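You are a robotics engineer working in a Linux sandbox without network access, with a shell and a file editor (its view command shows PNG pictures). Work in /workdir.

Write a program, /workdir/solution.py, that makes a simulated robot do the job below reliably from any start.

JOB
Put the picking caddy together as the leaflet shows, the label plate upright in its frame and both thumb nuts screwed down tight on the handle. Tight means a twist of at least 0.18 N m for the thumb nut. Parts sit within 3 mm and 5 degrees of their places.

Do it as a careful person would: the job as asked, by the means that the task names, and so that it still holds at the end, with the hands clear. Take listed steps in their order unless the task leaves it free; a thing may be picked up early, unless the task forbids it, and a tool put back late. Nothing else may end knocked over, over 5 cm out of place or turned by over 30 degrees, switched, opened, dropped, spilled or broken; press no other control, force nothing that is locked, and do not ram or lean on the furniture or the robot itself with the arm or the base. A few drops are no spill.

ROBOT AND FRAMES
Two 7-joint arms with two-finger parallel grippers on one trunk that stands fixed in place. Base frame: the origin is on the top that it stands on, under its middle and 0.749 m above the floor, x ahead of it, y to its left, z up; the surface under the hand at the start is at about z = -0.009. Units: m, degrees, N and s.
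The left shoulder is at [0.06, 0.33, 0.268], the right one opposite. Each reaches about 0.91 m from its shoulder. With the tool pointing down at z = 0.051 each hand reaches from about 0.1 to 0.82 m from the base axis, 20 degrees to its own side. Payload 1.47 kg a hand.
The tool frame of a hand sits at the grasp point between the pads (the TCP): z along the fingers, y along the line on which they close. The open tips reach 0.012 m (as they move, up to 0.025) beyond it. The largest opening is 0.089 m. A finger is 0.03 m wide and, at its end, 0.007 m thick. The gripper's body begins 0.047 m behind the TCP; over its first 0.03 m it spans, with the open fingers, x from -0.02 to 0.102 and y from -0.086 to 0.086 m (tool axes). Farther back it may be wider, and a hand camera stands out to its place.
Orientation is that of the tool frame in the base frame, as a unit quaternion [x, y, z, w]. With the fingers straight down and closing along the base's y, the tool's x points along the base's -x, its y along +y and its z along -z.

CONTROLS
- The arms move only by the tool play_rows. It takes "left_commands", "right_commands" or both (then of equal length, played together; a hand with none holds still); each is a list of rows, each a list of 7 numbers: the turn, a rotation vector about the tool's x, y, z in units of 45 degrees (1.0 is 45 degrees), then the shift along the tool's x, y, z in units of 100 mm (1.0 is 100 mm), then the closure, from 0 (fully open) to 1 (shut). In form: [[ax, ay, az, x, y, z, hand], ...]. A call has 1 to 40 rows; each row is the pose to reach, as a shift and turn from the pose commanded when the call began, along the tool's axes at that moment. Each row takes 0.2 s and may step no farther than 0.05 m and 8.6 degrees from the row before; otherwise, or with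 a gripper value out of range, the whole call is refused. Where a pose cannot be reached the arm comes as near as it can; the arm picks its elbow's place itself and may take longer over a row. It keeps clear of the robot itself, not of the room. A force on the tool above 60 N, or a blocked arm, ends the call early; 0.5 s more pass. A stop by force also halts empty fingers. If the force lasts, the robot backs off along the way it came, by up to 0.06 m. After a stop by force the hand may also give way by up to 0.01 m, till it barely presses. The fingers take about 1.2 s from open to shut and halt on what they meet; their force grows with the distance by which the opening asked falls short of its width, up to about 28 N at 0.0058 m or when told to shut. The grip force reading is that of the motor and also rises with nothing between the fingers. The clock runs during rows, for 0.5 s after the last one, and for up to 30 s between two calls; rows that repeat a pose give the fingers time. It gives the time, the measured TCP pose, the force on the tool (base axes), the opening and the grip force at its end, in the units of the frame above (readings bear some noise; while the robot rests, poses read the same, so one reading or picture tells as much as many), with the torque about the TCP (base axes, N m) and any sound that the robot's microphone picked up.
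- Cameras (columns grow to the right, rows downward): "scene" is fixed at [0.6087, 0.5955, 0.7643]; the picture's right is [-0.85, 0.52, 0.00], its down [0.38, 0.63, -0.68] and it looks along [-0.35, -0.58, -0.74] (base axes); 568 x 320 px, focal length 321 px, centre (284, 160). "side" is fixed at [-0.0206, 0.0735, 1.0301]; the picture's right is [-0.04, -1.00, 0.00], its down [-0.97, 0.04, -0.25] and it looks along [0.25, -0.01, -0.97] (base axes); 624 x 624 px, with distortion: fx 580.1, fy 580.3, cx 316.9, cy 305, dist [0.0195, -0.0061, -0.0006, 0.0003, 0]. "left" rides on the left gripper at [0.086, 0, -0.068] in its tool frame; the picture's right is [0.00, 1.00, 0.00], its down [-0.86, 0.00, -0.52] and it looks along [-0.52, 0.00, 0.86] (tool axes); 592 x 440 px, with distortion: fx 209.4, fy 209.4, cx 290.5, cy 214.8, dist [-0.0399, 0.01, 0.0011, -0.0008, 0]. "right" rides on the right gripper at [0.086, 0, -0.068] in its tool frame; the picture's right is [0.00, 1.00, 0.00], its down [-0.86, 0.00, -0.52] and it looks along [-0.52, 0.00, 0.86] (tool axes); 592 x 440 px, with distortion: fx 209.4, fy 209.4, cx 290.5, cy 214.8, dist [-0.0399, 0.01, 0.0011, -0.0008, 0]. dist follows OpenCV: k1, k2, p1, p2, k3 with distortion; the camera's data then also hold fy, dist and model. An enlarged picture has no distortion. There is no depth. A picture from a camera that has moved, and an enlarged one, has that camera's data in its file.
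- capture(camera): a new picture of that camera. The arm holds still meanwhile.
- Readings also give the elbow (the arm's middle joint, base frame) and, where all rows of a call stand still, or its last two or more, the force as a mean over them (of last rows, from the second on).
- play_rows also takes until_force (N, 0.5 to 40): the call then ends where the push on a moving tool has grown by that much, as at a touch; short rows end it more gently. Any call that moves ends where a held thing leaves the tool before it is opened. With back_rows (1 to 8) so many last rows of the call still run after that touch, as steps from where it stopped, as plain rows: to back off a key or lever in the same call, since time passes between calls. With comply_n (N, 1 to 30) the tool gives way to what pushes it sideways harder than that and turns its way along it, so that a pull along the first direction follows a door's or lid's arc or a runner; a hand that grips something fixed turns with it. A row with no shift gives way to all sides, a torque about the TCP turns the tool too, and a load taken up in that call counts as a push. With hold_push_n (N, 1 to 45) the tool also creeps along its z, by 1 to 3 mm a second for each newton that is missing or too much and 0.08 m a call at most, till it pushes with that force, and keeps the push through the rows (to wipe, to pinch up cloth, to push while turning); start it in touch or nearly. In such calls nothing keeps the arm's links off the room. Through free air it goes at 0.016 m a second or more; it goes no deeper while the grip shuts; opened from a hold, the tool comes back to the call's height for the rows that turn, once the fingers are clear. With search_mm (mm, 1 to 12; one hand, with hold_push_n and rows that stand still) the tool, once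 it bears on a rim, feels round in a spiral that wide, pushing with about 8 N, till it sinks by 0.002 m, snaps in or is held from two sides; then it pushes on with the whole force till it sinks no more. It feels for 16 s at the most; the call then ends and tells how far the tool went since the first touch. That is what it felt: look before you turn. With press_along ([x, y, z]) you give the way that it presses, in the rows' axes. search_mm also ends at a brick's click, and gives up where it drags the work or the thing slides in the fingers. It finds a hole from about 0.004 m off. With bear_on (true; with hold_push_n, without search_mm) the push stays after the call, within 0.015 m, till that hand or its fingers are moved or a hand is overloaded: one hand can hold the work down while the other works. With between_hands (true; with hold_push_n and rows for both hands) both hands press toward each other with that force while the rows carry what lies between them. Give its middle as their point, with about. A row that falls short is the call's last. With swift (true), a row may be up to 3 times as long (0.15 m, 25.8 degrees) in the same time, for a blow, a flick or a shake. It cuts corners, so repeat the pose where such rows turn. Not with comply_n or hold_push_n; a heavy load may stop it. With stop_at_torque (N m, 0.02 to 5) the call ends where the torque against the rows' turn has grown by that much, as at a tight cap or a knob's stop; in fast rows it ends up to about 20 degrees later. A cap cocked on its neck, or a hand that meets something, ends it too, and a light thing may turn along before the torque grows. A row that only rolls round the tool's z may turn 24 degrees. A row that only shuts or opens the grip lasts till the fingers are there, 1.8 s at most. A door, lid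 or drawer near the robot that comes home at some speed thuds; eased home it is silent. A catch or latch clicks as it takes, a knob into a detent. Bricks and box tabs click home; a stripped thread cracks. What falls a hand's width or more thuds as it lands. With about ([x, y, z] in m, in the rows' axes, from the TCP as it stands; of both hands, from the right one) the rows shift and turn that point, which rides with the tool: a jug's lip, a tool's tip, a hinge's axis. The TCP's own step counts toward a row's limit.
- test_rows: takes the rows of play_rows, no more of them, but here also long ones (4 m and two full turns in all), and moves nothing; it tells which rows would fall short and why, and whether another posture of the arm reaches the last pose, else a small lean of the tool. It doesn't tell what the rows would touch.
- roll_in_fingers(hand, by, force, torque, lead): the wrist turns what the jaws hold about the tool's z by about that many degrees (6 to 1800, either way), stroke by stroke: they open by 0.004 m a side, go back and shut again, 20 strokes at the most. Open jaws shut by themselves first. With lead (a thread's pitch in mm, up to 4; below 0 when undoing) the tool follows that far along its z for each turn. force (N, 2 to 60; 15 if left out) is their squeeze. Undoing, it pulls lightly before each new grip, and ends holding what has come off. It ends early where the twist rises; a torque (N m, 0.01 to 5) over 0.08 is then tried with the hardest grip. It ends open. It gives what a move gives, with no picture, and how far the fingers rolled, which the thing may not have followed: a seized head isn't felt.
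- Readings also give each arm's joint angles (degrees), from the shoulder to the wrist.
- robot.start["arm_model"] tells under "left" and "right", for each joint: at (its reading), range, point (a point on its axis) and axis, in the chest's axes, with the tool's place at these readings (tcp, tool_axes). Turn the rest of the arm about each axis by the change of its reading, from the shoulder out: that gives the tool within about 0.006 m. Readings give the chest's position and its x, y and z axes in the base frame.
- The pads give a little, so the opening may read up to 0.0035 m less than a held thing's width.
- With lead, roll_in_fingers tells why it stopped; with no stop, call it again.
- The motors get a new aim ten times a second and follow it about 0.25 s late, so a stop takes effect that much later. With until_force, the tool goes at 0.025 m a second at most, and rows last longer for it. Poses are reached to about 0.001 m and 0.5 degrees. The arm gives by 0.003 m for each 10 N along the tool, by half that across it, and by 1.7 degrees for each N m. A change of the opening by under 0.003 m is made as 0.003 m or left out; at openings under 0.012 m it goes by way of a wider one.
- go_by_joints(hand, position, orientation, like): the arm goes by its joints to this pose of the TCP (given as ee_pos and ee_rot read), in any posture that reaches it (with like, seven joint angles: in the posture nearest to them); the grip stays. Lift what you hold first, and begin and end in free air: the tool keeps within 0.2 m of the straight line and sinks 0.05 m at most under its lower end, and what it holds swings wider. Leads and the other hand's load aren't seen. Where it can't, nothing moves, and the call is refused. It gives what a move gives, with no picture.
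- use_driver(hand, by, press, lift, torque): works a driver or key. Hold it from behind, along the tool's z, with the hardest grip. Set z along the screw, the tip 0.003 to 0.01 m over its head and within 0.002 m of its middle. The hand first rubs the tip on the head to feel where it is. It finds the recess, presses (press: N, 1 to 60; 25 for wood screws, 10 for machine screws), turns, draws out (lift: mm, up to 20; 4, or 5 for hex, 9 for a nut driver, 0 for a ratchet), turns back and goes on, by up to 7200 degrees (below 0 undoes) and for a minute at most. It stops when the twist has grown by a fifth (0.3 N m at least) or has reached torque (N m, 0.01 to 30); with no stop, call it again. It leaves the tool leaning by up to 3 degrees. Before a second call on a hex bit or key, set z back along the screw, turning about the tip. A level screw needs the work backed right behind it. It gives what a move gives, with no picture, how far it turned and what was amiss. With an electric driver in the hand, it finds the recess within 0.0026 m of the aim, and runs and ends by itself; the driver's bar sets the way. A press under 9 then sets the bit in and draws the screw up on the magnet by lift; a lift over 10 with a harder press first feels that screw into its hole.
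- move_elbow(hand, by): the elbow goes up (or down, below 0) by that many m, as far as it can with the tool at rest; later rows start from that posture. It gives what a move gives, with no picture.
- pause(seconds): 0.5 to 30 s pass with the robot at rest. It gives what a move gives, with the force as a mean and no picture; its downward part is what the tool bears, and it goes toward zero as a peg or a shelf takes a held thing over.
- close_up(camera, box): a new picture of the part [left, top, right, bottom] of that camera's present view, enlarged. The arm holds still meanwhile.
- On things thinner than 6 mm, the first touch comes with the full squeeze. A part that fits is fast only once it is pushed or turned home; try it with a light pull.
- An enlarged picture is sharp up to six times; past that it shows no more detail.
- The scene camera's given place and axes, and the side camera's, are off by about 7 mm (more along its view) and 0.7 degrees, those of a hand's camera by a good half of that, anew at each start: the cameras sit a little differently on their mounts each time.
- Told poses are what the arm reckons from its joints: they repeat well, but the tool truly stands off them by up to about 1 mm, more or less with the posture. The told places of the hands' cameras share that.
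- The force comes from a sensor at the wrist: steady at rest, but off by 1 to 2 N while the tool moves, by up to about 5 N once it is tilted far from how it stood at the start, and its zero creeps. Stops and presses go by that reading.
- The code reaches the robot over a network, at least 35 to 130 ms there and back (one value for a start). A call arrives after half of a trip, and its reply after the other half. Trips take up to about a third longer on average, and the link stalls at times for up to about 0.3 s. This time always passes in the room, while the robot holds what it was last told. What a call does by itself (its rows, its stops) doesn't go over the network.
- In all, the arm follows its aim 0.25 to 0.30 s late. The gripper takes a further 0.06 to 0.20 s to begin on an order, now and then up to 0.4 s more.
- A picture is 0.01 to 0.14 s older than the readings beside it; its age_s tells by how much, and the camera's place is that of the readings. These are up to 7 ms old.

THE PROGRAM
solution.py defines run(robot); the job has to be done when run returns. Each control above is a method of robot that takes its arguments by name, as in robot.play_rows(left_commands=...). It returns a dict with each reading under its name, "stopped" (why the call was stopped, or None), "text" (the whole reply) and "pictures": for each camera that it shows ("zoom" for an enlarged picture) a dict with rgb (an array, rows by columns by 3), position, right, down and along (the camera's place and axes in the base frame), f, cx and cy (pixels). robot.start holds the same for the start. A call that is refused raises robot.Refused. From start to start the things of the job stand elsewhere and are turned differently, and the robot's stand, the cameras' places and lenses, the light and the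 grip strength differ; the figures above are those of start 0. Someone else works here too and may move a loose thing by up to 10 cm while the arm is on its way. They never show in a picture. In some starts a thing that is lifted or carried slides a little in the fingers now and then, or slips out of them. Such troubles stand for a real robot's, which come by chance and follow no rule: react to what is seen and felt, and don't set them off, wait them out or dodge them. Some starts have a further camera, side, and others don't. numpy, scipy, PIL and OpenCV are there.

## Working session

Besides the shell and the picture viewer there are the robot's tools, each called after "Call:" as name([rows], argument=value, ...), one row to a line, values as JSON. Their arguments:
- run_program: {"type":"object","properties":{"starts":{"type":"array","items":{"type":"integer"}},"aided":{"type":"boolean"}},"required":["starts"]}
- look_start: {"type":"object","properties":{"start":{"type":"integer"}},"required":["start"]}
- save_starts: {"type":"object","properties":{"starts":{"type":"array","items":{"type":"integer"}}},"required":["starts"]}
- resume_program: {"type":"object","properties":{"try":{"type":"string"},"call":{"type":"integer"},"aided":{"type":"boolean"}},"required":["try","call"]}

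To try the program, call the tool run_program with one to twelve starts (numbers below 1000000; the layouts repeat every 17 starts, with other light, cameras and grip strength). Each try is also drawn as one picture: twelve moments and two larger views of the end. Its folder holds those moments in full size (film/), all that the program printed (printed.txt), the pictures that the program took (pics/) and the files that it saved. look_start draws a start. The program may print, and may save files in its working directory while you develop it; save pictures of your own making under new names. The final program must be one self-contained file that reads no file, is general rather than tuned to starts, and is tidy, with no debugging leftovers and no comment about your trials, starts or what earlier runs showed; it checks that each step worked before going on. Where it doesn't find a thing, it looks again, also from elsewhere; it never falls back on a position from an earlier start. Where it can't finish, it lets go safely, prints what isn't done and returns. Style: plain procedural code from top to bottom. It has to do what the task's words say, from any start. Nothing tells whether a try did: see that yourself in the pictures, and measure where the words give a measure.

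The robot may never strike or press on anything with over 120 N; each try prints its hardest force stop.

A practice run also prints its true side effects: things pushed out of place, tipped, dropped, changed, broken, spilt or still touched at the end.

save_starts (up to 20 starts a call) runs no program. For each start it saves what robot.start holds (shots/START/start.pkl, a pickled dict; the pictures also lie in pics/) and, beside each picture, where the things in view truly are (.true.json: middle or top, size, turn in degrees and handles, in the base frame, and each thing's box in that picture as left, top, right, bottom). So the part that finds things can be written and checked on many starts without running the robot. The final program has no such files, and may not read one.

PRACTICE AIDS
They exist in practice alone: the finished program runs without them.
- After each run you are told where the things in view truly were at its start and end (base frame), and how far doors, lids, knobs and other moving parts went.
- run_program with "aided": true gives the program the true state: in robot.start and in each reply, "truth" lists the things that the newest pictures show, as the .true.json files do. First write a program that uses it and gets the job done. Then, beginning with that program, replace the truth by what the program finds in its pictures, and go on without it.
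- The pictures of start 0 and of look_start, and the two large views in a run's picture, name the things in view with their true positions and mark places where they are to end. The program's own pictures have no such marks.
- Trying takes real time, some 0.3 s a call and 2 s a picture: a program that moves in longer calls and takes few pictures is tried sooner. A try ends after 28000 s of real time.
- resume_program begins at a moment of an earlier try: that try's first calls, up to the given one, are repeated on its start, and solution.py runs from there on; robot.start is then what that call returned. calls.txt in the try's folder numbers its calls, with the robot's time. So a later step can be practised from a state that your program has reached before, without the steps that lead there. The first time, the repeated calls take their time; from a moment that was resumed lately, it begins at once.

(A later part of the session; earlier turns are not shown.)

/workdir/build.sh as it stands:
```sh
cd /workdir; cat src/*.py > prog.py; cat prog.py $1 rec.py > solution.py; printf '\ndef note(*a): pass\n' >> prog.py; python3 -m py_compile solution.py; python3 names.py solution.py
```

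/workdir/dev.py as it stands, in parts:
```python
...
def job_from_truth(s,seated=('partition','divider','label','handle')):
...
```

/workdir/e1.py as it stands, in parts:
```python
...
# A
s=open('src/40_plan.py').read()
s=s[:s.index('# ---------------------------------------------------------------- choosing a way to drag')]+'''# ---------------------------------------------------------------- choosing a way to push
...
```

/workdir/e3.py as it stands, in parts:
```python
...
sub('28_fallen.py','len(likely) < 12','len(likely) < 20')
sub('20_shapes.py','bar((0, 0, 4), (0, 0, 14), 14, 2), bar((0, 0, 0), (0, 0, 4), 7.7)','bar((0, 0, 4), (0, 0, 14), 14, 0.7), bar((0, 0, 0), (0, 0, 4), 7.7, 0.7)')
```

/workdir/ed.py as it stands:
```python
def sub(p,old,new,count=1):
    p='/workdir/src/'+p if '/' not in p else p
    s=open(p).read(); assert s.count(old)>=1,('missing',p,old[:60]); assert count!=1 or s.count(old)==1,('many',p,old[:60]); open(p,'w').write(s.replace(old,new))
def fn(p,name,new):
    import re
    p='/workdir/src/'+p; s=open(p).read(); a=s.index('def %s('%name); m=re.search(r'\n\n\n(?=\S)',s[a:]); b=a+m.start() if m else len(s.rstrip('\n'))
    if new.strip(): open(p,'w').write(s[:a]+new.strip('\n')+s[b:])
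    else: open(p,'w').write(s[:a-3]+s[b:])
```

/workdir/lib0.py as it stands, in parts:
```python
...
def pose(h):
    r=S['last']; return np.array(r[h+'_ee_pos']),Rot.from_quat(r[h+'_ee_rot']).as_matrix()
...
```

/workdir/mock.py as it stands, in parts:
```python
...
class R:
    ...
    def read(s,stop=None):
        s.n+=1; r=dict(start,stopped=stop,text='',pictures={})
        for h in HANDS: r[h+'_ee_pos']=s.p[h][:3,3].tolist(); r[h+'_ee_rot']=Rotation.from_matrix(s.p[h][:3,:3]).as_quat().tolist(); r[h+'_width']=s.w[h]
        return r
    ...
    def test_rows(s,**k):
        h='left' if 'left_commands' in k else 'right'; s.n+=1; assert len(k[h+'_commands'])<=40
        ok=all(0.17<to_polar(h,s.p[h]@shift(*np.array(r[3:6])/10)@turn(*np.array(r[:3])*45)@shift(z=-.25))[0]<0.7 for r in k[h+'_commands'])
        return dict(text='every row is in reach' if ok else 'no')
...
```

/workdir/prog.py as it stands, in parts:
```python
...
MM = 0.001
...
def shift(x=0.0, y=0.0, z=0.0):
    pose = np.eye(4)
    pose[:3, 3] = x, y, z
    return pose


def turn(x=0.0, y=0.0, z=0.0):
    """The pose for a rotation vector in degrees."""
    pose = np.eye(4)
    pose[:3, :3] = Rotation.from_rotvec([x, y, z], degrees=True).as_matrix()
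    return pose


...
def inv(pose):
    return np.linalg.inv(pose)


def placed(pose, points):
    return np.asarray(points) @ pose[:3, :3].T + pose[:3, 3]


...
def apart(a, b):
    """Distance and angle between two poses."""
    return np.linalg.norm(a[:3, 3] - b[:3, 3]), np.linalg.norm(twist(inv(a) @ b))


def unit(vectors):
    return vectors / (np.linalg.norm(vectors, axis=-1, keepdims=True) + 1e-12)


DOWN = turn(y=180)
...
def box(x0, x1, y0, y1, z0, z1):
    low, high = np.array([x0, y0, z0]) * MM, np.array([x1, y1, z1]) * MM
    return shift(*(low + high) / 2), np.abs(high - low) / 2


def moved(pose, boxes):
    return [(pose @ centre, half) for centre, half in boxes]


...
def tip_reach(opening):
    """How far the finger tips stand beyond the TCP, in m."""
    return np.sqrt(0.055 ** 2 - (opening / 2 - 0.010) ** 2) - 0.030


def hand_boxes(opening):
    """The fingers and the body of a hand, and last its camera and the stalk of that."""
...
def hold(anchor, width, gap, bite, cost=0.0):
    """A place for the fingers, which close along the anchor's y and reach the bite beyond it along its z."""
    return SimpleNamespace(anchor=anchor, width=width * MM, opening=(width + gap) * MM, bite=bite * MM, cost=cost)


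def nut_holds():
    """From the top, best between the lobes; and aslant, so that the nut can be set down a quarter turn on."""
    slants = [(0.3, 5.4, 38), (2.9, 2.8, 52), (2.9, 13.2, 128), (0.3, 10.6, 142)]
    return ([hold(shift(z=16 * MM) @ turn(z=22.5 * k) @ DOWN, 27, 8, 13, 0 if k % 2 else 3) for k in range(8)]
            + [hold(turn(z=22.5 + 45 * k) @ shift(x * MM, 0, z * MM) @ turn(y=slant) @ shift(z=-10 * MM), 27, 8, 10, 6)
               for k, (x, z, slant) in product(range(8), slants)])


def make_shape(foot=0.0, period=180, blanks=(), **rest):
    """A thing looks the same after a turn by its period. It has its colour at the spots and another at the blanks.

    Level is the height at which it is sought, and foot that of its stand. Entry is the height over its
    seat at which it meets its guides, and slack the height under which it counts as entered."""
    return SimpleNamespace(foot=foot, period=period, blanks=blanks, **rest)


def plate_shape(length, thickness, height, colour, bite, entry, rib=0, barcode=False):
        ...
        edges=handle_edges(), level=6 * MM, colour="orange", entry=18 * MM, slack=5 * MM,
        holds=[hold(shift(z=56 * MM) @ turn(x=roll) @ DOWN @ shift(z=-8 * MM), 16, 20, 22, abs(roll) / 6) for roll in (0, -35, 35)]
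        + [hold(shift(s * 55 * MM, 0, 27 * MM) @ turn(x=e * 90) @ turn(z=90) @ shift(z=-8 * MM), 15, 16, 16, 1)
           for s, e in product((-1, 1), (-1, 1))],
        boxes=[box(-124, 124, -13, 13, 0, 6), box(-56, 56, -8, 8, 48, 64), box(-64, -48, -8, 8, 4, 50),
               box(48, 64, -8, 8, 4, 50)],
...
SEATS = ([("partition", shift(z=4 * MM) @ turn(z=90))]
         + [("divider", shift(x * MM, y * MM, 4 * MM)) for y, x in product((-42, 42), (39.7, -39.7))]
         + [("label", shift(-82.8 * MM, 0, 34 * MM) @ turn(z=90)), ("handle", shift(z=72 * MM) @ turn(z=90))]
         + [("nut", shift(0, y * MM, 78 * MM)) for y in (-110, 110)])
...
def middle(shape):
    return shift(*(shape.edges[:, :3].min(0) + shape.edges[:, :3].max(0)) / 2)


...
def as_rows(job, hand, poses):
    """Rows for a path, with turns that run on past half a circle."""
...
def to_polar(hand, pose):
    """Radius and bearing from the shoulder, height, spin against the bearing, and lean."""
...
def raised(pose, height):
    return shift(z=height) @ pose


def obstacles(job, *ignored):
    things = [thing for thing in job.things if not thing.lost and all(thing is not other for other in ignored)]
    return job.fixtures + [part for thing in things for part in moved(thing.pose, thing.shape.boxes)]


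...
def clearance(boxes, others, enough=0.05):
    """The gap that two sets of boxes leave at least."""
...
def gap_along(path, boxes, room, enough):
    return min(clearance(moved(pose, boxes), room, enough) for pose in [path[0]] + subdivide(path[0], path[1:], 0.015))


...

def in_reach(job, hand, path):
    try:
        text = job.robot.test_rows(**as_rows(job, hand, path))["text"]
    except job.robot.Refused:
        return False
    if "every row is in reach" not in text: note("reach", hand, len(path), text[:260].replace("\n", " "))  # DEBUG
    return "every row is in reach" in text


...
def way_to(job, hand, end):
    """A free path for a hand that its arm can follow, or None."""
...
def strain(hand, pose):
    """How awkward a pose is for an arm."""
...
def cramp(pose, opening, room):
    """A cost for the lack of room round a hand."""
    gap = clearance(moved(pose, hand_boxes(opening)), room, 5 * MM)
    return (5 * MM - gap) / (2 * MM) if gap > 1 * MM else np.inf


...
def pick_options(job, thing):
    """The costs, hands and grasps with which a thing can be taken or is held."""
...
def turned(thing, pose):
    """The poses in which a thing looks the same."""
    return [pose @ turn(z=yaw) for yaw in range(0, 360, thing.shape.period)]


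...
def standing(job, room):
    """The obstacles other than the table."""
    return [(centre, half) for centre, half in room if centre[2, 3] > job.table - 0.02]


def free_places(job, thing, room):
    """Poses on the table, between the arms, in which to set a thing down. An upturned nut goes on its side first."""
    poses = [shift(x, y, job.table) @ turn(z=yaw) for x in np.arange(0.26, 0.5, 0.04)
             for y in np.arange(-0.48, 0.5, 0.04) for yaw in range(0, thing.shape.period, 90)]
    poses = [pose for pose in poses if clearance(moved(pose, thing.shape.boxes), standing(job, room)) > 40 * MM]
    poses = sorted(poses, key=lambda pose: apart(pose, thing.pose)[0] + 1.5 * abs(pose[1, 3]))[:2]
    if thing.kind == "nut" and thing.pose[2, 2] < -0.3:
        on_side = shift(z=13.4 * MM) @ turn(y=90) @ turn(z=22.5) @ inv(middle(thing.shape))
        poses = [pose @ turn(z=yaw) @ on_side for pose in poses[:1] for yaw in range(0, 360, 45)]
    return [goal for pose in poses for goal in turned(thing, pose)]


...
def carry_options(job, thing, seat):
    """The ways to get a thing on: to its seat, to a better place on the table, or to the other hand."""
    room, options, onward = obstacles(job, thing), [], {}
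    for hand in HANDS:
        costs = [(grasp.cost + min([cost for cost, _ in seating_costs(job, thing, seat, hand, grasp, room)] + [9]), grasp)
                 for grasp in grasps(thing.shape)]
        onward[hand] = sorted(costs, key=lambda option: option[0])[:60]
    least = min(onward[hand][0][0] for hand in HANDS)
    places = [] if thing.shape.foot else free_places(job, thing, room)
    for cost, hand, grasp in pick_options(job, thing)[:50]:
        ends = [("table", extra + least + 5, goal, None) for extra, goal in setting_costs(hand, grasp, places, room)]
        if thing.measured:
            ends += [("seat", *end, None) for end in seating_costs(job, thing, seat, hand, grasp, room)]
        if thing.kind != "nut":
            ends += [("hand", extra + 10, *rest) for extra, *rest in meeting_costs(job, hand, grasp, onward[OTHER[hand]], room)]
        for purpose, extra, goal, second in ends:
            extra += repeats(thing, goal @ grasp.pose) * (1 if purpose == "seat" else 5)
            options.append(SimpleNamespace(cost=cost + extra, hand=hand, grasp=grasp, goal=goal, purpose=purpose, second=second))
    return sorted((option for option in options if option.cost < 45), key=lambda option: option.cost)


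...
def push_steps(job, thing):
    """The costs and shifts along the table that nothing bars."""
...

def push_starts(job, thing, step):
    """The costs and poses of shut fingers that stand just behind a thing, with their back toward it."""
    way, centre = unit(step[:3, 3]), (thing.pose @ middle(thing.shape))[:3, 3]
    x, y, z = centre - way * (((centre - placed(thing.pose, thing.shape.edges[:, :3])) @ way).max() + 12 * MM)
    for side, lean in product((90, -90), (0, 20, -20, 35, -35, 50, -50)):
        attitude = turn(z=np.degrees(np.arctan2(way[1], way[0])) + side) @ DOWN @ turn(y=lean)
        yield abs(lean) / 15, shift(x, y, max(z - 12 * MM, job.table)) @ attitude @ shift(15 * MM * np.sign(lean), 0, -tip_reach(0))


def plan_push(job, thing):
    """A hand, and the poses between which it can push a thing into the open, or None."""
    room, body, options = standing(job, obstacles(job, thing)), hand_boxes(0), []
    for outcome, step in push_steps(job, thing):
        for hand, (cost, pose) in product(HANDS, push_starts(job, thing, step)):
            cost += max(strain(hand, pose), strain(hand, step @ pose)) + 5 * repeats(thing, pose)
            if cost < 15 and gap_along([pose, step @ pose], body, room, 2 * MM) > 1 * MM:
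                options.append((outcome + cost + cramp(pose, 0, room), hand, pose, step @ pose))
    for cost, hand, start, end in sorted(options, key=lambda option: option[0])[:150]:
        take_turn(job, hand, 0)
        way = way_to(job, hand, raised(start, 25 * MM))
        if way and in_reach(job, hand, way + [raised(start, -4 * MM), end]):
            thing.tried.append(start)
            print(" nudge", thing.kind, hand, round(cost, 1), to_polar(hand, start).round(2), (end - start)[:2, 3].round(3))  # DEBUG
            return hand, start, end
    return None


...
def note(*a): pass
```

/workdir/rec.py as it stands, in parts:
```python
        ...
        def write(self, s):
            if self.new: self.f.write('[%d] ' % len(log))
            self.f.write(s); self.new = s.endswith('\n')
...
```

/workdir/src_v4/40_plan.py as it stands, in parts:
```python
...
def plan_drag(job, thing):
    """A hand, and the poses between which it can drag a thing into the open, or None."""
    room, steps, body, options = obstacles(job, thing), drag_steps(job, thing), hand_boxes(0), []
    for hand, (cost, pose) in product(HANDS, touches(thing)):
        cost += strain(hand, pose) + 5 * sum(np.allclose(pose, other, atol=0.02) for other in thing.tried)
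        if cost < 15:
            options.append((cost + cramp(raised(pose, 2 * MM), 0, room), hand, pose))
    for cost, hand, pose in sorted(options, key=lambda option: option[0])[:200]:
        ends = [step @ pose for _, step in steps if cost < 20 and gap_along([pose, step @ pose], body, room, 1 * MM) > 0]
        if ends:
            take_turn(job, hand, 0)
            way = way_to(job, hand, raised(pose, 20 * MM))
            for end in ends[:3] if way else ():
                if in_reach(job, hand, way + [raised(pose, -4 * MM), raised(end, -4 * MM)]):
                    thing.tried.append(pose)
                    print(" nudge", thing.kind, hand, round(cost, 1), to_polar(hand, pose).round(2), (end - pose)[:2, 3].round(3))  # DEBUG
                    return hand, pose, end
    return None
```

Call:
run_program(starts=[9,26,20,22,23,25,27,28,29,30,31,32], aided=true)

```text
start 9: the program ran to its end; ended at 643 s after 452 calls; force stops 0; side effects: none; picture: runs/020_start9/film.png
truly, at the start (base frame, m): long partition middle [0.355, -0.365, 0.035], turned -97.0 degrees; short divider middle [0.387, 0.255, 0.033], turned -7.0 degrees; short divider middle [0.381, 0.205, 0.033], turned -7.0 degrees; short divider middle [0.375, 0.156, 0.033], turned -7.0 degrees; short divider middle [0.37, 0.106, 0.033], turned -7.0 degrees; label plate middle [0.267, 0.173, 0.026], turned -97.0 degrees; carry handle middle [0.468, -0.438, 0.028], turned -100.0 degrees; thumb nut middle [0.118, -0.266, 0.004], turned -7.0 degrees; thumb nut middle [0.293, -0.315, 0.004], turned 172.0 degrees; leaflet middle [0.63, -0.074, 0.129], turned -107.0 degrees; caddy tub middle [0.284, -0.08, 0.041], turned -97.0 degrees
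truly, at the end (base frame, m): long partition middle [0.288, -0.079, 0.034], turned 84.0 degrees; short divider middle [0.254, -0.033, 0.032], turned -6.0 degrees; short divider middle [0.331, -0.042, 0.032], turned -7.0 degrees; short divider middle [0.244, -0.117, 0.032], turned -6.0 degrees; short divider middle [0.323, -0.126, 0.032], turned -7.0 degrees; label plate middle [0.205, -0.07, 0.055], turned -96.0 degrees; carry handle middle [0.287, -0.081, 0.1], turned 84.0 degrees; thumb nut middle [0.118, -0.266, 0.004], turned -7.0 degrees; thumb nut middle [0.276, -0.189, 0.082], turned 162.0 degrees
[452] FAILED nut

start 26: the program ran to its end; ended at 696 s after 478 calls; force stops 0; side effects: none; picture: runs/020_start26/film.png
truly, at the start (base frame, m): long partition middle [0.355, -0.365, 0.035], turned -97.0 degrees; short divider middle [0.387, 0.255, 0.033], turned -7.0 degrees; short divider middle [0.381, 0.205, 0.033], turned -7.0 degrees; short divider middle [0.376, 0.156, 0.033], turned -7.0 degrees; short divider middle [0.37, 0.106, 0.033], turned -7.0 degrees; label plate middle [0.267, 0.173, 0.026], turned -97.0 degrees; carry handle middle [0.468, -0.438, 0.028], turned -100.0 degrees; thumb nut middle [0.118, -0.266, 0.004], turned -7.0 degrees; thumb nut middle [0.292, -0.315, 0.004], turned 172.0 degrees; leaflet middle [0.63, -0.075, 0.129], turned -107.0 degrees; caddy tub middle [0.284, -0.08, 0.041], turned -97.0 degrees
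truly, at the end (base frame, m): long partition middle [0.287, -0.08, 0.034], turned 84.0 degrees; short divider middle [0.252, -0.034, 0.032], turned -7.0 degrees; short divider middle [0.331, -0.043, 0.032], turned 174.0 degrees; short divider middle [0.243, -0.117, 0.032], turned -6.0 degrees; short divider middle [0.322, -0.126, 0.032], turned -6.0 degrees; label plate middle [0.205, -0.072, 0.055], turned -96.0 degrees; carry handle middle [0.288, -0.08, 0.1], turned 83.0 degrees; thumb nut middle [0.118, -0.266, 0.004], turned -7.0 degrees; thumb nut middle [0.275, -0.19, 0.082], turned 159.0 degrees
[478] FAILED nut

start 20: the program ran to its end; ended at 831 s after 421 calls; force stops 0; side effects: none; picture: runs/020_start20/film.png
truly, at the start (base frame, m): long partition middle [0.372, -0.123, 0.031], turned -93.0 degrees; short divider middle [0.364, 0.498, 0.03], turned -3.0 degrees; short divider middle [0.361, 0.448, 0.03], turned -3.0 degrees; short divider middle [0.359, 0.398, 0.03], turned -3.0 degrees; short divider middle [0.356, 0.348, 0.03], turned -3.0 degrees; label plate middle [0.249, 0.409, 0.023], turned -93.0 degrees; carry handle middle [0.192, -0.012, 0.025], turned 170.0 degrees; thumb nut middle [0.423, 0.195, 0.001], turned 19.0 degrees; thumb nut middle [0.127, -0.205, 0.001], turned -101.0 degrees; leaflet middle [0.599, 0.186, 0.125], turned -106.0 degrees; caddy tub middle [0.283, 0.157, 0.038], turned -93.0 degrees
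truly, at the end (base frame, m): long partition middle [0.285, 0.157, 0.03], turned -93.0 degrees; short divider middle [0.248, 0.202, 0.029], turned -3.0 degrees; short divider middle [0.326, 0.198, 0.029], turned -3.0 degrees; short divider middle [0.244, 0.117, 0.029], turned -3.0 degrees; short divider middle [0.323, 0.114, 0.029], turned -3.0 degrees; label plate middle [0.204, 0.162, 0.052], turned 87.0 degrees; carry handle middle [0.286, 0.157, 0.097], turned 87.0 degrees; thumb nut middle [0.291, 0.267, 0.079], turned -12.0 degrees; thumb nut middle [0.28, 0.048, 0.079], turned 162.0 degrees
[421] ALL DONE

start 22: the program ran to its end; ended at 850 s after 460 calls; force stops 0; side effects: none; picture: runs/020_start22/film.png
truly, at the start (base frame, m): long partition middle [0.404, -0.186, 0.034], turned -87.0 degrees; short divider middle [0.334, 0.432, 0.033], turned 3.0 degrees; short divider middle [0.337, 0.382, 0.033], turned 3.0 degrees; short divider middle [0.339, 0.332, 0.033], turned 3.0 degrees; short divider middle [0.342, 0.282, 0.033], turned 3.0 degrees; label plate middle [0.229, 0.332, 0.026], turned -87.0 degrees; carry handle middle [0.308, -0.246, 0.028], turned -72.0 degrees; thumb nut middle [0.099, -0.229, 0.004], turned 19.0 degrees; thumb nut middle [0.145, -0.082, 0.004], turned 146.0 degrees; leaflet middle [0.609, 0.068, 0.128], turned -71.0 degrees; caddy tub middle [0.287, 0.084, 0.041], turned -87.0 degrees
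truly, at the end (base frame, m): long partition middle [0.291, 0.084, 0.033], turned -87.0 degrees; short divider middle [0.249, 0.124, 0.032], turned 3.0 degrees; short divider middle [0.327, 0.129, 0.032], turned 4.0 degrees; short divider middle [0.254, 0.04, 0.032], turned 3.0 degrees; short divider middle [0.333, 0.045, 0.032], turned 4.0 degrees; label plate middle [0.208, 0.079, 0.055], turned -87.0 degrees; carry handle middle [0.292, 0.084, 0.1], turned -86.0 degrees; thumb nut middle [0.298, -0.025, 0.082], turned -7.0 degrees; thumb nut middle [0.285, 0.194, 0.082], turned 125.0 degrees
[460] ALL DONE

start 23: the program ran to its end; ended at 908 s after 452 calls; force stops 0; side effects: none; picture: runs/020_start23/film.png
truly, at the start (base frame, m): long partition middle [0.353, -0.503, 0.029], turned -90.0 degrees; short divider middle [0.313, 0.117, 0.028], turned 0.0 degrees; short divider middle [0.313, 0.067, 0.028], turned 0.0 degrees; short divider middle [0.313, 0.017, 0.028], turned 0.0 degrees; short divider middle [0.313, -0.033, 0.028], turned 0.0 degrees; label plate middle [0.203, 0.022, 0.021], turned -90.0 degrees; carry handle middle [0.046, -0.544, 0.023], turned -128.0 degrees; thumb nut middle [0.394, -0.233, -0.001], turned 80.0 degrees; thumb nut middle [0.262, -0.474, -0.001], turned 30.0 degrees; leaflet middle [0.57, -0.165, 0.123], turned -77.0 degrees; caddy tub middle [0.249, -0.228, 0.036], turned -90.0 degrees
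truly, at the end (base frame, m): long partition middle [0.254, -0.229, 0.028], turned 90.0 degrees; short divider middle [0.214, -0.187, 0.027], turned 0.0 degrees; short divider middle [0.293, -0.186, 0.027], turned -180.0 degrees; short divider middle [0.215, -0.271, 0.027], turned 1.0 degrees; short divider middle [0.294, -0.27, 0.027], turned 0.0 degrees; label plate middle [0.171, -0.23, 0.05], turned -90.0 degrees; carry handle middle [0.253, -0.229, 0.095], turned 90.0 degrees; thumb nut middle [0.253, -0.119, 0.077], turned 121.0 degrees; thumb nut middle [0.254, -0.339, 0.077], turned 31.0 degrees
[452] ALL DONE

start 25: the program ran to its end; ended at 849 s after 602 calls; force stops 0; side effects: none; picture: runs/020_start25/film.png
truly, at the start (base frame, m): long partition middle [0.395, -0.21, 0.038], turned -88.0 degrees; short divider middle [0.329, 0.408, 0.036], turned 2.0 degrees; short divider middle [0.331, 0.358, 0.036], turned 2.0 degrees; short divider middle [0.333, 0.308, 0.036], turned 2.0 degrees; short divider middle [0.335, 0.258, 0.036], turned 2.0 degrees; label plate middle [0.223, 0.308, 0.029], turned -88.0 degrees; carry handle middle [0.34, -0.269, 0.031], turned -78.0 degrees; thumb nut middle [0.128, -0.211, 0.007], turned -8.0 degrees; thumb nut middle [0.053, -0.218, 0.007], turned 62.0 degrees; leaflet middle [0.507, 0.118, 0.132], turned -89.0 degrees; caddy tub middle [0.28, 0.061, 0.044], turned -88.0 degrees
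truly, at the end (base frame, m): long partition middle [0.282, 0.06, 0.037], turned -87.0 degrees; short divider middle [0.241, 0.101, 0.035], turned 3.0 degrees; short divider middle [0.319, 0.105, 0.035], turned 2.0 degrees; short divider middle [0.244, 0.016, 0.035], turned 3.0 degrees; short divider middle [0.323, 0.02, 0.035], turned 3.0 degrees; label plate middle [0.2, 0.056, 0.058], turned -87.0 degrees; carry handle middle [0.283, 0.059, 0.103], turned 92.0 degrees; thumb nut middle [0.388, -0.079, 0.007], turned -62.0 degrees; thumb nut middle [0.287, -0.05, 0.085], turned 79.0 degrees; caddy tub middle [0.279, 0.06, 0.044], turned -87.0 degrees; leaflet middle [0.507, 0.118, 0.132], turned -89.0 degrees
[602] FAILED nut

start 27: the program ran to its end; ended at 853 s after 416 calls; force stops 0; side effects: none; picture: runs/020_start27/film.png
truly, at the start (base frame, m): long partition middle [0.405, -0.28, 0.029], turned -85.0 degrees; short divider middle [0.316, 0.335, 0.027], turned 5.0 degrees; short divider middle [0.32, 0.285, 0.027], turned 5.0 degrees; short divider middle [0.324, 0.235, 0.027], turned 5.0 degrees; short divider middle [0.328, 0.185, 0.027], turned 5.0 degrees; label plate middle [0.214, 0.231, 0.02], turned -85.0 degrees; carry handle middle [0.324, -0.322, 0.022], turned -101.0 degrees; thumb nut middle [0.545, -0.263, -0.002], turned -137.0 degrees; thumb nut middle [0.204, -0.372, -0.002], turned -158.0 degrees; leaflet middle [0.562, 0.021, 0.123], turned -90.0 degrees; caddy tub middle [0.28, -0.014, 0.035], turned -85.0 degrees
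truly, at the end (base frame, m): long partition middle [0.285, -0.014, 0.028], turned -85.0 degrees; short divider middle [0.242, 0.024, 0.026], turned 4.0 degrees; short divider middle [0.321, 0.031, 0.026], turned 5.0 degrees; short divider middle [0.25, -0.059, 0.026], turned 5.0 degrees; short divider middle [0.328, -0.053, 0.026], turned 5.0 degrees; label plate middle [0.203, -0.021, 0.049], turned -85.0 degrees; carry handle middle [0.285, -0.013, 0.094], turned -85.0 degrees; thumb nut middle [0.276, 0.096, 0.076], turned -103.0 degrees; thumb nut middle [0.293, -0.123, 0.076], turned 168.0 degrees
[416] ALL DONE

start 28: the program ran to its end; ended at 1123 s after 689 calls; force stops 0; side effects: none; picture: runs/020_start28/film.png
truly, at the start (base frame, m): long partition middle [0.37, -0.293, 0.035], turned -94.0 degrees; short divider middle [0.375, 0.328, 0.034], turned -4.0 degrees; short divider middle [0.372, 0.278, 0.034], turned -4.0 degrees; short divider middle [0.368, 0.228, 0.034], turned -4.0 degrees; short divider middle [0.364, 0.179, 0.034], turned -4.0 degrees; label plate middle [0.259, 0.241, 0.027], turned -94.0 degrees; carry handle middle [0.187, -0.312, 0.029], turned -82.0 degrees; thumb nut middle [0.127, -0.021, 0.005], turned -97.0 degrees; thumb nut middle [0.526, -0.231, 0.005], turned 143.0 degrees; caddy tub middle [0.287, -0.011, 0.042], turned -94.0 degrees; leaflet middle [0.626, 0.022, 0.13], turned -89.0 degrees
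truly, at the end (base frame, m): long partition middle [0.291, -0.012, 0.034], turned -93.0 degrees; short divider middle [0.253, 0.032, 0.033], turned 177.0 degrees; short divider middle [0.332, 0.028, 0.033], turned -4.0 degrees; short divider middle [0.249, -0.052, 0.033], turned -3.0 degrees; short divider middle [0.328, -0.057, 0.033], turned -4.0 degrees; label plate middle [0.208, -0.007, 0.056], turned -94.0 degrees; carry handle middle [0.291, -0.011, 0.101], turned -93.0 degrees; thumb nut middle [0.297, 0.098, 0.083], turned -63.0 degrees; thumb nut middle [0.284, -0.122, 0.083], turned 72.0 degrees
[689] ALL DONE

start 29: the program ran to its end; ended at 839 s after 430 calls; force stops 0; side effects: none; picture: runs/020_start29/film.png
truly, at the start (base frame, m): long partition middle [0.416, -0.54, 0.033], turned -84.0 degrees; short divider middle [0.316, 0.073, 0.031], turned 6.0 degrees; short divider middle [0.321, 0.023, 0.031], turned 6.0 degrees; short divider middle [0.325, -0.026, 0.031], turned 6.0 degrees; short divider middle [0.33, -0.076, 0.031], turned 6.0 degrees; label plate middle [0.215, -0.032, 0.024], turned -84.0 degrees; carry handle middle [0.179, -0.569, 0.026], turned 115.0 degrees; thumb nut middle [0.468, -0.448, 0.002], turned -85.0 degrees; thumb nut middle [0.376, -0.6, 0.002], turned -138.0 degrees; leaflet middle [0.621, -0.283, 0.127], turned -75.0 degrees; caddy tub middle [0.286, -0.276, 0.039], turned -84.0 degrees
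truly, at the end (base frame, m): long partition middle [0.29, -0.275, 0.032], turned 96.0 degrees; short divider middle [0.246, -0.237, 0.03], turned 6.0 degrees; short divider middle [0.325, -0.229, 0.03], turned 6.0 degrees; short divider middle [0.256, -0.321, 0.03], turned 6.0 degrees; short divider middle [0.334, -0.313, 0.03], turned 6.0 degrees; label plate middle [0.208, -0.285, 0.053], turned -84.0 degrees; carry handle middle [0.29, -0.276, 0.098], turned -84.0 degrees; thumb nut middle [0.279, -0.166, 0.08], turned -54.0 degrees; thumb nut middle [0.301, -0.385, 0.08], turned -145.0 degrees
[430] ALL DONE

start 30: the program ran to its end; ended at 936 s after 563 calls; force stops 0; side effects: none; picture: runs/020_start30/film.png
truly, at the start (base frame, m): long partition middle [0.423, -0.225, 0.03], turned -84.0 degrees; short divider middle [0.32, 0.388, 0.029], turned 6.0 degrees; short divider middle [0.325, 0.338, 0.029], turned 6.0 degrees; short divider middle [0.33, 0.289, 0.029], turned 6.0 degrees; short divider middle [0.335, 0.239, 0.029], turned 6.0 degrees; label plate middle [0.22, 0.282, 0.022], turned -84.0 degrees; carry handle middle [0.354, -0.272, 0.024], turned -101.0 degrees; thumb nut middle [0.169, -0.28, 0.0], turned -168.0 degrees; thumb nut middle [0.228, -0.226, 0.0], turned 64.0 degrees; leaflet middle [0.548, 0.201, 0.124], turned -70.0 degrees; caddy tub middle [0.292, 0.038, 0.037], turned -84.0 degrees
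truly, at the end (base frame, m): long partition middle [0.296, 0.039, 0.029], turned -84.0 degrees; short divider middle [0.252, 0.077, 0.028], turned 6.0 degrees; short divider middle [0.331, 0.085, 0.028], turned 6.0 degrees; short divider middle [0.262, -0.007, 0.028], turned 6.0 degrees; short divider middle [0.34, 0.001, 0.028], turned 7.0 degrees; label plate middle [0.215, 0.03, 0.051], turned -84.0 degrees; carry handle middle [0.295, 0.04, 0.095], turned -83.0 degrees; thumb nut middle [0.308, -0.07, 0.077], turned 131.0 degrees; thumb nut middle [0.283, 0.149, 0.077], turned 42.0 degrees
[563] ALL DONE

start 31: the program ran to its end; ended at 865 s after 417 calls; force stops 0; side effects: none; picture: runs/020_start31/film.png
truly, at the start (base frame, m): long partition middle [0.423, -0.251, 0.036], turned -83.0 degrees; short divider middle [0.309, 0.36, 0.034], turned 7.0 degrees; short divider middle [0.315, 0.31, 0.034], turned 7.0 degrees; short divider middle [0.321, 0.261, 0.034], turned 7.0 degrees; short divider middle [0.327, 0.211, 0.034], turned 7.0 degrees; label plate middle [0.211, 0.253, 0.027], turned -83.0 degrees; carry handle middle [0.322, -0.406, 0.029], turned 13.0 degrees; thumb nut middle [0.558, -0.265, 0.005], turned -39.0 degrees; thumb nut middle [0.28, -0.262, 0.005], turned 135.0 degrees; leaflet middle [0.582, 0.013, 0.13], turned -91.0 degrees; caddy tub middle [0.287, 0.01, 0.042], turned -83.0 degrees
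truly, at the end (base frame, m): long partition middle [0.291, 0.011, 0.035], turned -83.0 degrees; short divider middle [0.246, 0.047, 0.033], turned 8.0 degrees; short divider middle [0.325, 0.058, 0.033], turned 7.0 degrees; short divider middle [0.258, -0.036, 0.033], turned 8.0 degrees; short divider middle [0.336, -0.025, 0.033], turned 7.0 degrees; label plate middle [0.21, 0.0, 0.056], turned -83.0 degrees; carry handle middle [0.291, 0.011, 0.101], turned 97.0 degrees; thumb nut middle [0.305, -0.098, 0.083], turned -6.0 degrees; thumb nut middle [0.276, 0.12, 0.083], turned 174.0 degrees
[417] ALL DONE

start 32: the program ran to its end; ended at 854 s after 425 calls; force stops 0; side effects: none; picture: runs/020_start32/film.png
truly, at the start (base frame, m): long partition middle [0.378, -0.083, 0.032], turned -85.0 degrees; short divider middle [0.283, 0.531, 0.031], turned 5.0 degrees; short divider middle [0.288, 0.481, 0.031], turned 5.0 degrees; short divider middle [0.292, 0.431, 0.031], turned 5.0 degrees; short divider middle [0.296, 0.381, 0.031], turned 5.0 degrees; label plate middle [0.182, 0.426, 0.024], turned -85.0 degrees; carry handle middle [0.109, -0.12, 0.026], turned -83.0 degrees; thumb nut middle [0.116, 0.093, 0.002], turned 46.0 degrees; thumb nut middle [0.304, -0.044, 0.002], turned 77.0 degrees; leaflet middle [0.553, 0.154, 0.126], turned -81.0 degrees; caddy tub middle [0.25, 0.181, 0.039], turned -85.0 degrees
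truly, at the end (base frame, m): long partition middle [0.255, 0.181, 0.031], turned -85.0 degrees; short divider middle [0.211, 0.22, 0.03], turned 6.0 degrees; short divider middle [0.29, 0.227, 0.03], turned 6.0 degrees; short divider middle [0.22, 0.136, 0.03], turned 6.0 degrees; short divider middle [0.298, 0.143, 0.03], turned 6.0 degrees; label plate middle [0.172, 0.173, 0.053], turned 95.0 degrees; carry handle middle [0.255, 0.181, 0.098], turned -85.0 degrees; thumb nut middle [0.244, 0.291, 0.08], turned 82.0 degrees; thumb nut middle [0.265, 0.072, 0.08], turned 76.0 degrees
[425] ALL DONE
```

```bash
cd /workdir && python3 tb.py 020; for s in 9 25; do tail -22 runs/020_start$s/log.txt | cut -c1-200; done
```

```text
== 020_start9 done 8 calls 452
   <no hand can get at it> FAILED
== 020_start20 done 9 calls 421
== 020_start22 done 9 calls 460
== 020_start23 done 9 calls 452
== 020_start25 done 8 calls 602
  divi: 174@Lseat0 SLIPsv=(0.32,0.36,0.04)t1/0.57 221@Lseat1f DONE
  nut: 563@Rtable9 SLIPsv=(0.39,-0.08,0.01)t180/0.53 <no hand can get at it> FAILED
== 020_start26 done 8 calls 478
   <no hand can get at it> FAILED
== 020_start27 done 9 calls 416
== 020_start28 done 9 calls 689
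  divi: 206@Lseat0 SLIPsv=(0.37,0.33,0.03)t1/0.59 251@Lseat0 DONE
  hand: 318@Rseat6 <the fingers did not get it> 420@Rseat7 H?0.19/0.4f han?0.17/0.69 <it is not in its place>ssv=(0.29,-0.02,0.11)t4/0.49 497@Rseat0 DONE
  nut: 534@Rseat0 SLIPsv=(0.30,-0.18,0.00)t1/0.66 580@Rseat0f 612@Rseat0 DONE
== 020_start29 done 9 calls 430
== 020_start30 done 9 calls 563
  hand: 268@Rseat0 SLIPsv=(0.35,-0.27,0.02)t0/0.64 315@Rseat1 DONE
== 020_start31 done 9 calls 417
== 020_start32 done 9 calls 425
[308] DONE handle
[312]  plan nut right seat1.3 [  0.23   3.71   0.02 192.01   0.     0.  ] [  0.26  32.97   0.1  163.03   0.     0.  ] 1 0.027 [ 0.  0. 16.]
[320]   refit nut  2 [-0.1 -0.3 -0.4] [-0.  -0.  -1.3] 0.65 0.7
[322]   gripped 0.0263 [-0.3, -0.2, 0.2] [ 0.3 -0.2  0.6]
[329]   refit tub  4 [0.5 0.4 0. ] [-0.   0.  -0.1] 0.58 0.89
[330]   refit nut held 1 [-0.  -0.3 -0.2] [ 0. -0.  0.] 0.64 0.75
[331]   spy hover [-0.8  0.1  0.6] tilt 0 in tub [  -0.9 -111.   121.9]
[332]   down [ 0.2  0.1 10.3] [-0.8, -0.5, 0.4] [0.01, -0.01, 0.0]
[333]   feel [-0.5 -2.2  5.5] [-0.4, 0.8, 0.2]
[340]   refit nut  2 [-0.9 -1.8  5.6] [0. 0. 0.] 0.63 0.82
[341]   spy in [0.  0.1 0.7] tilt 0 in tub [  -0.8 -112.    90.9]
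[344]  plan nut right seat0.9 [  0.26  32.79   0.11 163.14  -0.     0.  ] [  0.26  32.99   0.1  207.93  -0.     0.  ] 1 0.027 [ 0.  0. 16.]
[351]   refit nut  2 [-0.1  0.1 -0.1] [0.  0.  0.4] 0.58 0.82
[353]   gripped 0.0263 [0.2, -0.1, 0.5] [-0.4 -0.2  0.1]
[354]   roll ['fingers rolled: 1080.0', 'strokes: 7']
[355]   roll ['fingers rolled: 910.0', 'strokes: 6']
[356]   roll ['fingers rolled: 145.0', 'strokes: 3', 'stopped: the twist at the wrist rose to the torque asked for']
[363]   refit nut  2 [-0.8  1.1 -0.9] [ -0.   -0.  -11.2] 0.56 0.8
[364]   spy in [ 0.  -0.3  0.2] tilt 0 in tub [  -1.  -110.    84.9]
[364] DONE nut
[452] SETBACK nut no hand can get at it
[452] FAILED nut
[416]   feel [-0.9  2.5  7. ] [2.6, -0.9, 3.7]
[423]   refit nut  2 [-0.8  2.2  7.3] [-0.  -0.  -1.3] 0.55 0.77
[424]   spy in [-0.   0.6 -0.2] tilt 0 in tub [  -1.6 -109.3   93.4]
[427]  plan nut right seat0.8 [  0.36  51.06   0.11 197.32  -0.    -0.  ] [  0.36  50.7    0.1  243.94  -0.    -0.  ] 1 0.027 [ 0.  0. 16.]
[434]   refit nut  2 [0.  0.3 0.4] [ 0.  -0.  -0.1] 0.57 0.75
[436]   gripped 0.0264 [1.5, -0.5, 0.0] [ 0.2 -0.1  0.4]
[437]   roll ['fingers rolled: 1080.0', 'strokes: 7']
[438]   roll ['fingers rolled: 930.0', 'strokes: 6']
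[439]   roll ['fingers rolled: 146.0', 'strokes: 3', 'stopped: the twist at the wrist rose to the torque asked for']
[446]   refit nut  2 [0.9 1.3 1.6] [ 0.   0.  31.7] 0.59 0.83
[447]   spy in [0.1 0.3 0.2] tilt 0 in tub [  -1.6 -109.3   87.4]
[447] DONE nut
[563]  plan nut right table9.0 [  0.14  60.23   0.03 183.68 -16.17   7.92] [  0.3   35.21   0.03 167.29  -6.89  16.63] 26 0.027 [ 0.  0. 16.]
[571]   refit nut  2 [0.3 0.1 2.2] [ 0.  -0.  -4.9] 0.57 0.74
[573]   gripped 0.0264 [0.1, -0.1, -0.1] [-0.   0.1  0.1]
[576]    play stopped in row 11 (right hand): the held thing left the tool; the commanded pose is now the measured one 1.2 0.2 [0.0, -0.3, -0.7] 0.0 []
[576] SETBACK nut it slipped out of the fingers
[590]   search [ 0.3  -0.16 -0.  ] 4 [0.54, 0.54, 0.53]
[602]   verify [ 0.389 -0.08   0.006] 4 [0.53, 0.21]
[602]   located (0.39,-0.08,0.01)t180/0.53
[602] SETBACK nut no hand can get at it
[602] FAILED nut
```

```bash
cd /workdir && cat > t30.py <<'EOF'
from dev import *
import prog as P
job=job_from_truth(9); t=min([t for t in job.things if t.kind=='nut'],key=lambda t:t.pose[0,3])
S=list(push_steps(job,t)); print(len(S))
room=standing(job,obstacles(job,t))
for o,step in sorted(S,key=lambda s:s[0])[::6]:
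    print(round(o,1),step[:2,3].round(2),[(round(c+strain('right',p)),round(gap_along([p,step@p],hand_boxes(0),room,.01)*1e3)) for c,p in push_starts(job,t,step)])
EOF
OMP_NUM_THREADS=1 python3 t30.py; sed -n '/318\]/,/530\]/p' runs/020_start28/log.txt | head -32 | cut -c1-210
```

```text
47
2.8 [0.1 0. ] [(15, -32), (10, -28), (20, -66), (9, -26), (13, -66), (9, -35), (9, -66), (13, -39), (20, -66), (7, -14), (16, -66), (4, -10), (13, -65), (5, -24)]
4.8 [0.05 0.09] [(14, -42), (23, -42), (9, -42), (31, -42), (5, -27), (35, -32), (4, -24), (15, -42), (11, -32), (22, -42), (8, -23), (29, -42), (7, -24), (32, -31)]
5.8 [0.06 0.  ] [(15, -32), (10, -28), (20, -66), (9, -26), (13, -66), (9, -11), (9, -66), (13, -39), (20, -66), (7, -14), (16, -66), (4, -4), (13, -65), (5, -11)]
7.2 [-0.02  0.06] [(12, -34), (42, -78), (6, -12), (100, -80), (3, -20), (43, -67), (3, -27), (16, -37), (10, -42), (41, -78), (8, -26), (97, -80), (8, -35), (39, -79)]
8.5 [0.03 0.01] [(15, -42), (12, -17), (16, -54), (11, -16), (11, -54), (11, -3), (7, -49), (14, -49), (17, -54), (9, -33), (13, -54), (7, -6), (10, -51), (8, -3)]
9.4 [ 0.05 -0.09] [(12, -40), (8, -39), (32, -92), (6, -20), (83, -90), (7, -30), (38, -88), (10, -24), (32, -92), (5, -18), (85, -97), (3, -27), (41, -81), (3, -27)]
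11.3 [-0.09  0.05] [(10, -22), (18, -92), (5, -20), (16, -100), (3, -20), (13, -84), (3, -22), (12, -41), (8, -40), (18, -92), (7, -18), (15, -87), (8, -31), (10, -90)]
14.1 [-0.03  0.01] [(10, -22), (18, -85), (5, -20), (16, -87), (3, -20), (13, -77), (3, -23), (12, -39), (8, -39), (18, -85), (7, -16), (15, -87), (8, -31), (10, -82)]
[318]  plan handle right seat6.0 [  0.13   7.8    0.06 270.36  -4.97  34.65] [  0.4   53.21   0.13 212.69   2.51  34.91] 1 0.016 [-0. -5. 63.]
[328]   refit handle  4 [-0.   0.1 -0.6] [-0. -0.  0.] 0.48 0.96
[330]   gripped 0.022 [-1.5, -2.5, 0.6] [-0.6  0.6  0.1]
[332] SETBACK handle the fingers did not get it
[420]  plan handle right seat7.6 [  0.16 -12.66   0.03 200.83  -5.4   37.61] [  0.36  46.73   0.11 129.17   2.72  37.9 ] 19 0.015 [-55.  -8.  27.]
[430]   refit handle  4 [0.4 0.  0.3] [-0. -0.  0.] 0.54 0.97
[432]    play  3.3 1.4 [-2.4, -5.2, 9.4] 0.0184 []
[432]   gripped 0.0184 [-2.4, -5.2, 9.4] [ 1.2 -1.5  2.8]
[433]    play  3.3 1.3 [-1.8, -2.7, 0.4] 0.0164 []
[439]   refit tub  4 [ 0.1  0.2 -0. ] [-0.   0.  -0.1] 0.55 0.89
[442]   refit handle held 3 [ 0.  -0.  -0.4] [ 1.7  1.9 -0.2] 0.19 0.4
[443]   spy hover [-7.   1.7 -9.9] tilt 8 in tub [ -0.1  -2.1 159.3]
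[444]   down [-0.4 -0.4 21.1] [-1.9, -2.7, 1.1] [0.24, -0.3, -0.23]
[445]   feel [-4.4  0.3 -2.5] [-1.8, -2.1, 1.7]
[454]   refit handle  4 [-2.2 -1.5  7.2] [-0.   0.7  0.8] 0.17 0.69
[454] SETBACK handle it is not in its place
[467]   search [ 0.29 -0.01 -0.  ] 4 [0.24, 0.22, 0.21]
[480]   search [ 0.36  0.   -0.  ] 4 [0.52, 0.26, 0.26]
[492]   verify [ 0.291 -0.015  0.106] 4 [0.49, 0.05]
[492]   located (0.29,-0.02,0.11)t4/0.49
[497]  plan handle right seat0.0 [  0.39  53.44   0.14 211.72   4.23  -0.43] [  0.39  53.98   0.14 211.78  -0.     0.  ] 1 0.016 [-0.  0. 64.]
[506]   refit handle  4 [0.1 0.2 1. ] [-0.   0.1  0. ] 0.57 0.95
[508]   gripped 0.016 [-0.9, -0.3, 0.3] [ 0.2 -0.3 -0.1]
[515]   refit tub  4 [-0.7 -0.2  0. ] [-0.   0.  -0.2] 0.63 0.95
[518]   refit handle held 3 [-0.   0.  -0.8] [ 0.4 -0.1 -0. ] 0.45 0.94
[519]   spy hover [0.  0.2 0.5] tilt 0 in tub [  0.4   0.1 147.3]
[520]   down [ 0.8 -1.1  1.2] [-0.8, -0.2, 0.1] [0.05, -0.12, 0.03]
[529]   refit handle  4 [ 0.8 -0.5 -0.8] [-0.   0.3  0.2] 0.55 0.95
[530]   spy in [ 0.2 -0.2 -1.1] tilt 0 in tub [  0.3   1.1 104.3]
```

```bash
cd /workdir && grep -h -A3 "plan handle" runs/01[4679]_*/log.txt | grep "plan\|gripped" | paste - - | grep -v "64\.\]" | sed 's/  */ /g' | cut -c1-220; cat > e5.py <<'EOF'
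from ed import *
fn('20_shapes.py','nut_holds','''def nut_holds():
    """From the top, best between the lobes; from below and the side; and aslant, so as to set it down a quarter turn on."""
    slants = [(0.3, 5.4, 38), (2.9, 2.8, 52), (8, 9.2, 90), (2.9, 13.2, 128), (0.3, 10.6, 142)]
    return ([hold(shift(z=16 * MM) @ turn(z=22.5 * k) @ DOWN, 27, 8, 13, 0 if k % 2 else 3) for k in range(8)]
            + [hold(turn(z=22.5 + 45 * k), 27, 8, 13) for k in range(4)]
            + [hold(turn(z=22.5 + 45 * k) @ shift(x * MM, 0, z * MM) @ turn(y=slant) @ shift(z=-10 * MM), 27, 8, 10, 6)
               for k, (x, z, slant) in product(range(8), slants)])


def handle_holds():
    """By the faces or the edges of the square bar, and by the slanted legs."""
    return ([hold(shift(z=56 * MM) @ turn(x=roll) @ DOWN @ shift(z=-8 * MM), 22 if roll else 16, 20, 22, abs(roll) / 6)
             for roll in (0, -35, 35)]
            + [hold(shift(s * 55 * MM, 0, 27 * MM) @ turn(y=-8 * s) @ turn(x=e * 90) @ turn(z=90) @ shift(z=-8 * MM), 16, 16, 16, 1)
               for s, e in product((-1, 1), (-1, 1))])
''')
s=open('src/20_shapes.py').read(); a=s.index('        holds=[hold(shift(z=56'); b=s.index('        boxes=[box(-124')
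open('src/20_shapes.py','w').write(s[:a-1]+' holds=handle_holds(),\n'+s[b:])
fn('40_plan.py','free_places','''def free_places(job, thing, room):
    """Poses on the table, between the arms, in which to set a thing down; for a fallen nut also on its side and its head."""
    poses = [shift(x, y, job.table) @ turn(z=yaw) for x in np.arange(0.26, 0.5, 0.04)
             for y in np.arange(-0.48, 0.5, 0.04) for yaw in range(0, thing.shape.period, 90)]
    poses = [pose for pose in poses if clearance(moved(pose, thing.shape.boxes), standing(job, room)) > 40 * MM]
    poses = sorted(poses, key=lambda pose: apart(pose, thing.pose)[0] + 1.5 * abs(pose[1, 3]))[:2]
    if thing.kind == "nut" and poses:
        on_side = shift(z=13.4 * MM) @ turn(y=90) @ turn(z=22.5) @ inv(middle(thing.shape))
        poses += [poses[0] @ turn(z=yaw) @ on_side for yaw in range(0, 360, 45)] + [poses[0] @ shift(z=16 * MM) @ DOWN]
    return [goal for pose in poses for goal in turned(thing, pose)]
''')
sub('40_plan.py','''ends = [("table", extra + least + 5, goal, None) for extra''','''ends = [("table", extra + least + 15 - 10 * goal[2, 2], goal, None) for extra''')
fn('40_plan.py','push_starts','''def push_starts(job, thing, step):
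    """The costs and poses of shut fingers that stand just behind a thing, with their back or their side toward it."""
    way, centre = unit(step[:3, 3]), (thing.pose @ middle(thing.shape))[:3, 3]
    x, y, z = centre - way * (((centre - placed(thing.pose, thing.shape.edges[:, :3])) @ way).max() + 5 * MM)
    behind = shift(x, y, max(z - 12 * MM, job.table)) @ turn(z=np.degrees(np.arctan2(way[1], way[0])))
    for spin, lean, rake in product((0, 90, 180, 270), (0, 20, -20, 35, -35, 50, -50), (0, 15, -15, -35)):
        attitude = turn(y=rake) @ turn(x=lean) @ turn(z=spin) @ DOWN
        corners = placed(attitude, list(product((-15 * MM, 15 * MM), (-6.5 * MM, 6.5 * MM), [tip_reach(0)])))
        lowest = corners[corners[:, 2] < corners[:, 2].min() + 1 * MM].mean(0)
        yield (abs(lean) + abs(rake)) / 15 + (spin % 180 == 0), behind @ shift(-corners[:, 0].max(), *-lowest[1:]) @ attitude
''')
sub('40_plan.py','''            if cost < 15 and gap_along([pose, step @ pose], body, room, 2 * MM) > 1 * MM:
                options.append((outcome + cost + cramp(pose, 0, room), hand, pose, step @ pose))
    for cost, hand, start, end in sorted(options, key=lambda option: option[0])[:150]:
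''','''            if cost < 15:
                options.append((outcome + cost + cramp(pose, 0, room), hand, pose, step @ pose))
    options = (option for option in sorted(options, key=lambda option: option[0])
               if option[0] < 45 and gap_along(option[2:], body, room, 2 * MM) > 1 * MM)
    for cost, hand, start, end in islice(options, 300):
''')
fn('40_plan.py','in_reach','''def in_reach(job, hand, path, by_any_way=False):
    try:
        text = job.robot.test_rows(**as_rows(job, hand, path))["text"]
    except job.robot.Refused:
        return False
    if "every row is in reach" not in text: note("reach", hand, len(path), text[:260].replace("\\n", " "))  # DEBUG
    return "every row is in reach" in text or by_any_way and "no clear posture" not in text
''')
sub('40_plan.py','''        way = way_to(job, hand, raised(start, 25 * MM))
''','''        way = in_reach(job, hand, [start], by_any_way=True) and way_to(job, hand, raised(start, 25 * MM))
''')
EOF
python3 e5.py; cat > t30.py <<'EOF'
from dev import *
import prog as P
for s,pose in ((9,None),(8,shift(.389,-.08,0)@turn(z=-62)@shift(z=.016)@DOWN)):
    job=job_from_truth(s); t=min([t for t in job.things if t.kind=='nut'],key=lambda t:t.pose[0,3])
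    o=[u for u in job.things if u.kind=='nut' and u is not t][0]; o.pose=job.tub.pose@SEATS[-2][1]
    if pose is not None: t.pose=shift(z=job.table)@pose
    t0=time.time(); O=carry_options(job,t,SEATS[-1][1]); print(len(pick_options(job,t)),len(O),[(round(o.cost),o.purpose,round(o.goal[2,2])) for o in O[:3]],time.time()-t0)
    n=[]; P.take_turn=lambda *a:0; P.in_reach=lambda j,h,p,**k:n.append((h,p[0])); t0=time.time()
    plan_push(job,t); print(len(n),time.time()-t0)
    for h,p in n[:6]: print(h,to_polar(h,p).round(2))
EOF
OMP_NUM_THREADS=1 python3 t30.py
```

```text
[1910] gripped 0.0161 [-0.7, -0.8, 0.7] [0.3 0.7 0.2]	[1942] plan handle right hand12.1 [ 0.25 48.73 0.02 138.44 -0.42 2.98] [ 0.32 22.17 0.22 67.83 48.87 0. ] 1 0.015 [-55. 8. 27.]
[968] gripped 0.0161 [-0.6, -0.6, 0.3] [-0.1 -0.4 0.5]	[1000] plan handle right hand12.0 [ 0.29 31.56 0.03 84.09 -4.08 -2.02] [ 0.32 22.41 0.22 67.59 44.86 -0. ] 1 0.015 [55. 8. 27.]
[558] gripped 0.016 [0.9, 0.8, -0.5] [-0. -0.2 0.2]	[616] plan handle left hand12.8 [ 0.45 -73.25 0.02 182.21 -4.33 -1.42] [ 0.61 -59.95 0.22 294.95 -36.74 25.73] 1 0.015 [55. -8. 27.]
[1006] gripped 0.016 [0.3, -0.5, 0.2] [ 0.2 0.1 -0.6]	
21 141 [(11, 'table', 1), (11, 'table', 1), (11, 'table', 1)] 0.6751298904418945
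150 2.94230580329895
right [  0.1   68.61   0.02 246.39 -14.14  14.14]
right [  0.1   68.61   0.02  66.39 -14.14  14.14]
right [ 0.09 65.38  0.02 72.28 -4.13 24.47]
right [  0.09  26.17   0.02 108.83 -14.14  14.14]
right [  0.09  65.38   0.02 252.28  -4.13  24.47]
right [  0.09  75.31   0.02 264.94 -37.54  -3.47]
4 30 [(28, 'table', -1), (28, 'table', -1), (28, 'table', -1)] 0.5383954048156738
26 2.3522932529449463
left [  0.55 -53.3    0.02  53.3   15.    -0.  ]
right [  0.39  32.6    0.03 237.4   15.    -0.  ]
left [  0.56 -53.8    0.03 143.8   15.    -0.  ]
right [ 0.39 32.6   0.03 57.4  15.   -0.  ]
right [  0.39  32.8    0.02 147.2   35.    -0.  ]
right [  0.4   33.6    0.02 326.4   15.    -0.  ]
```

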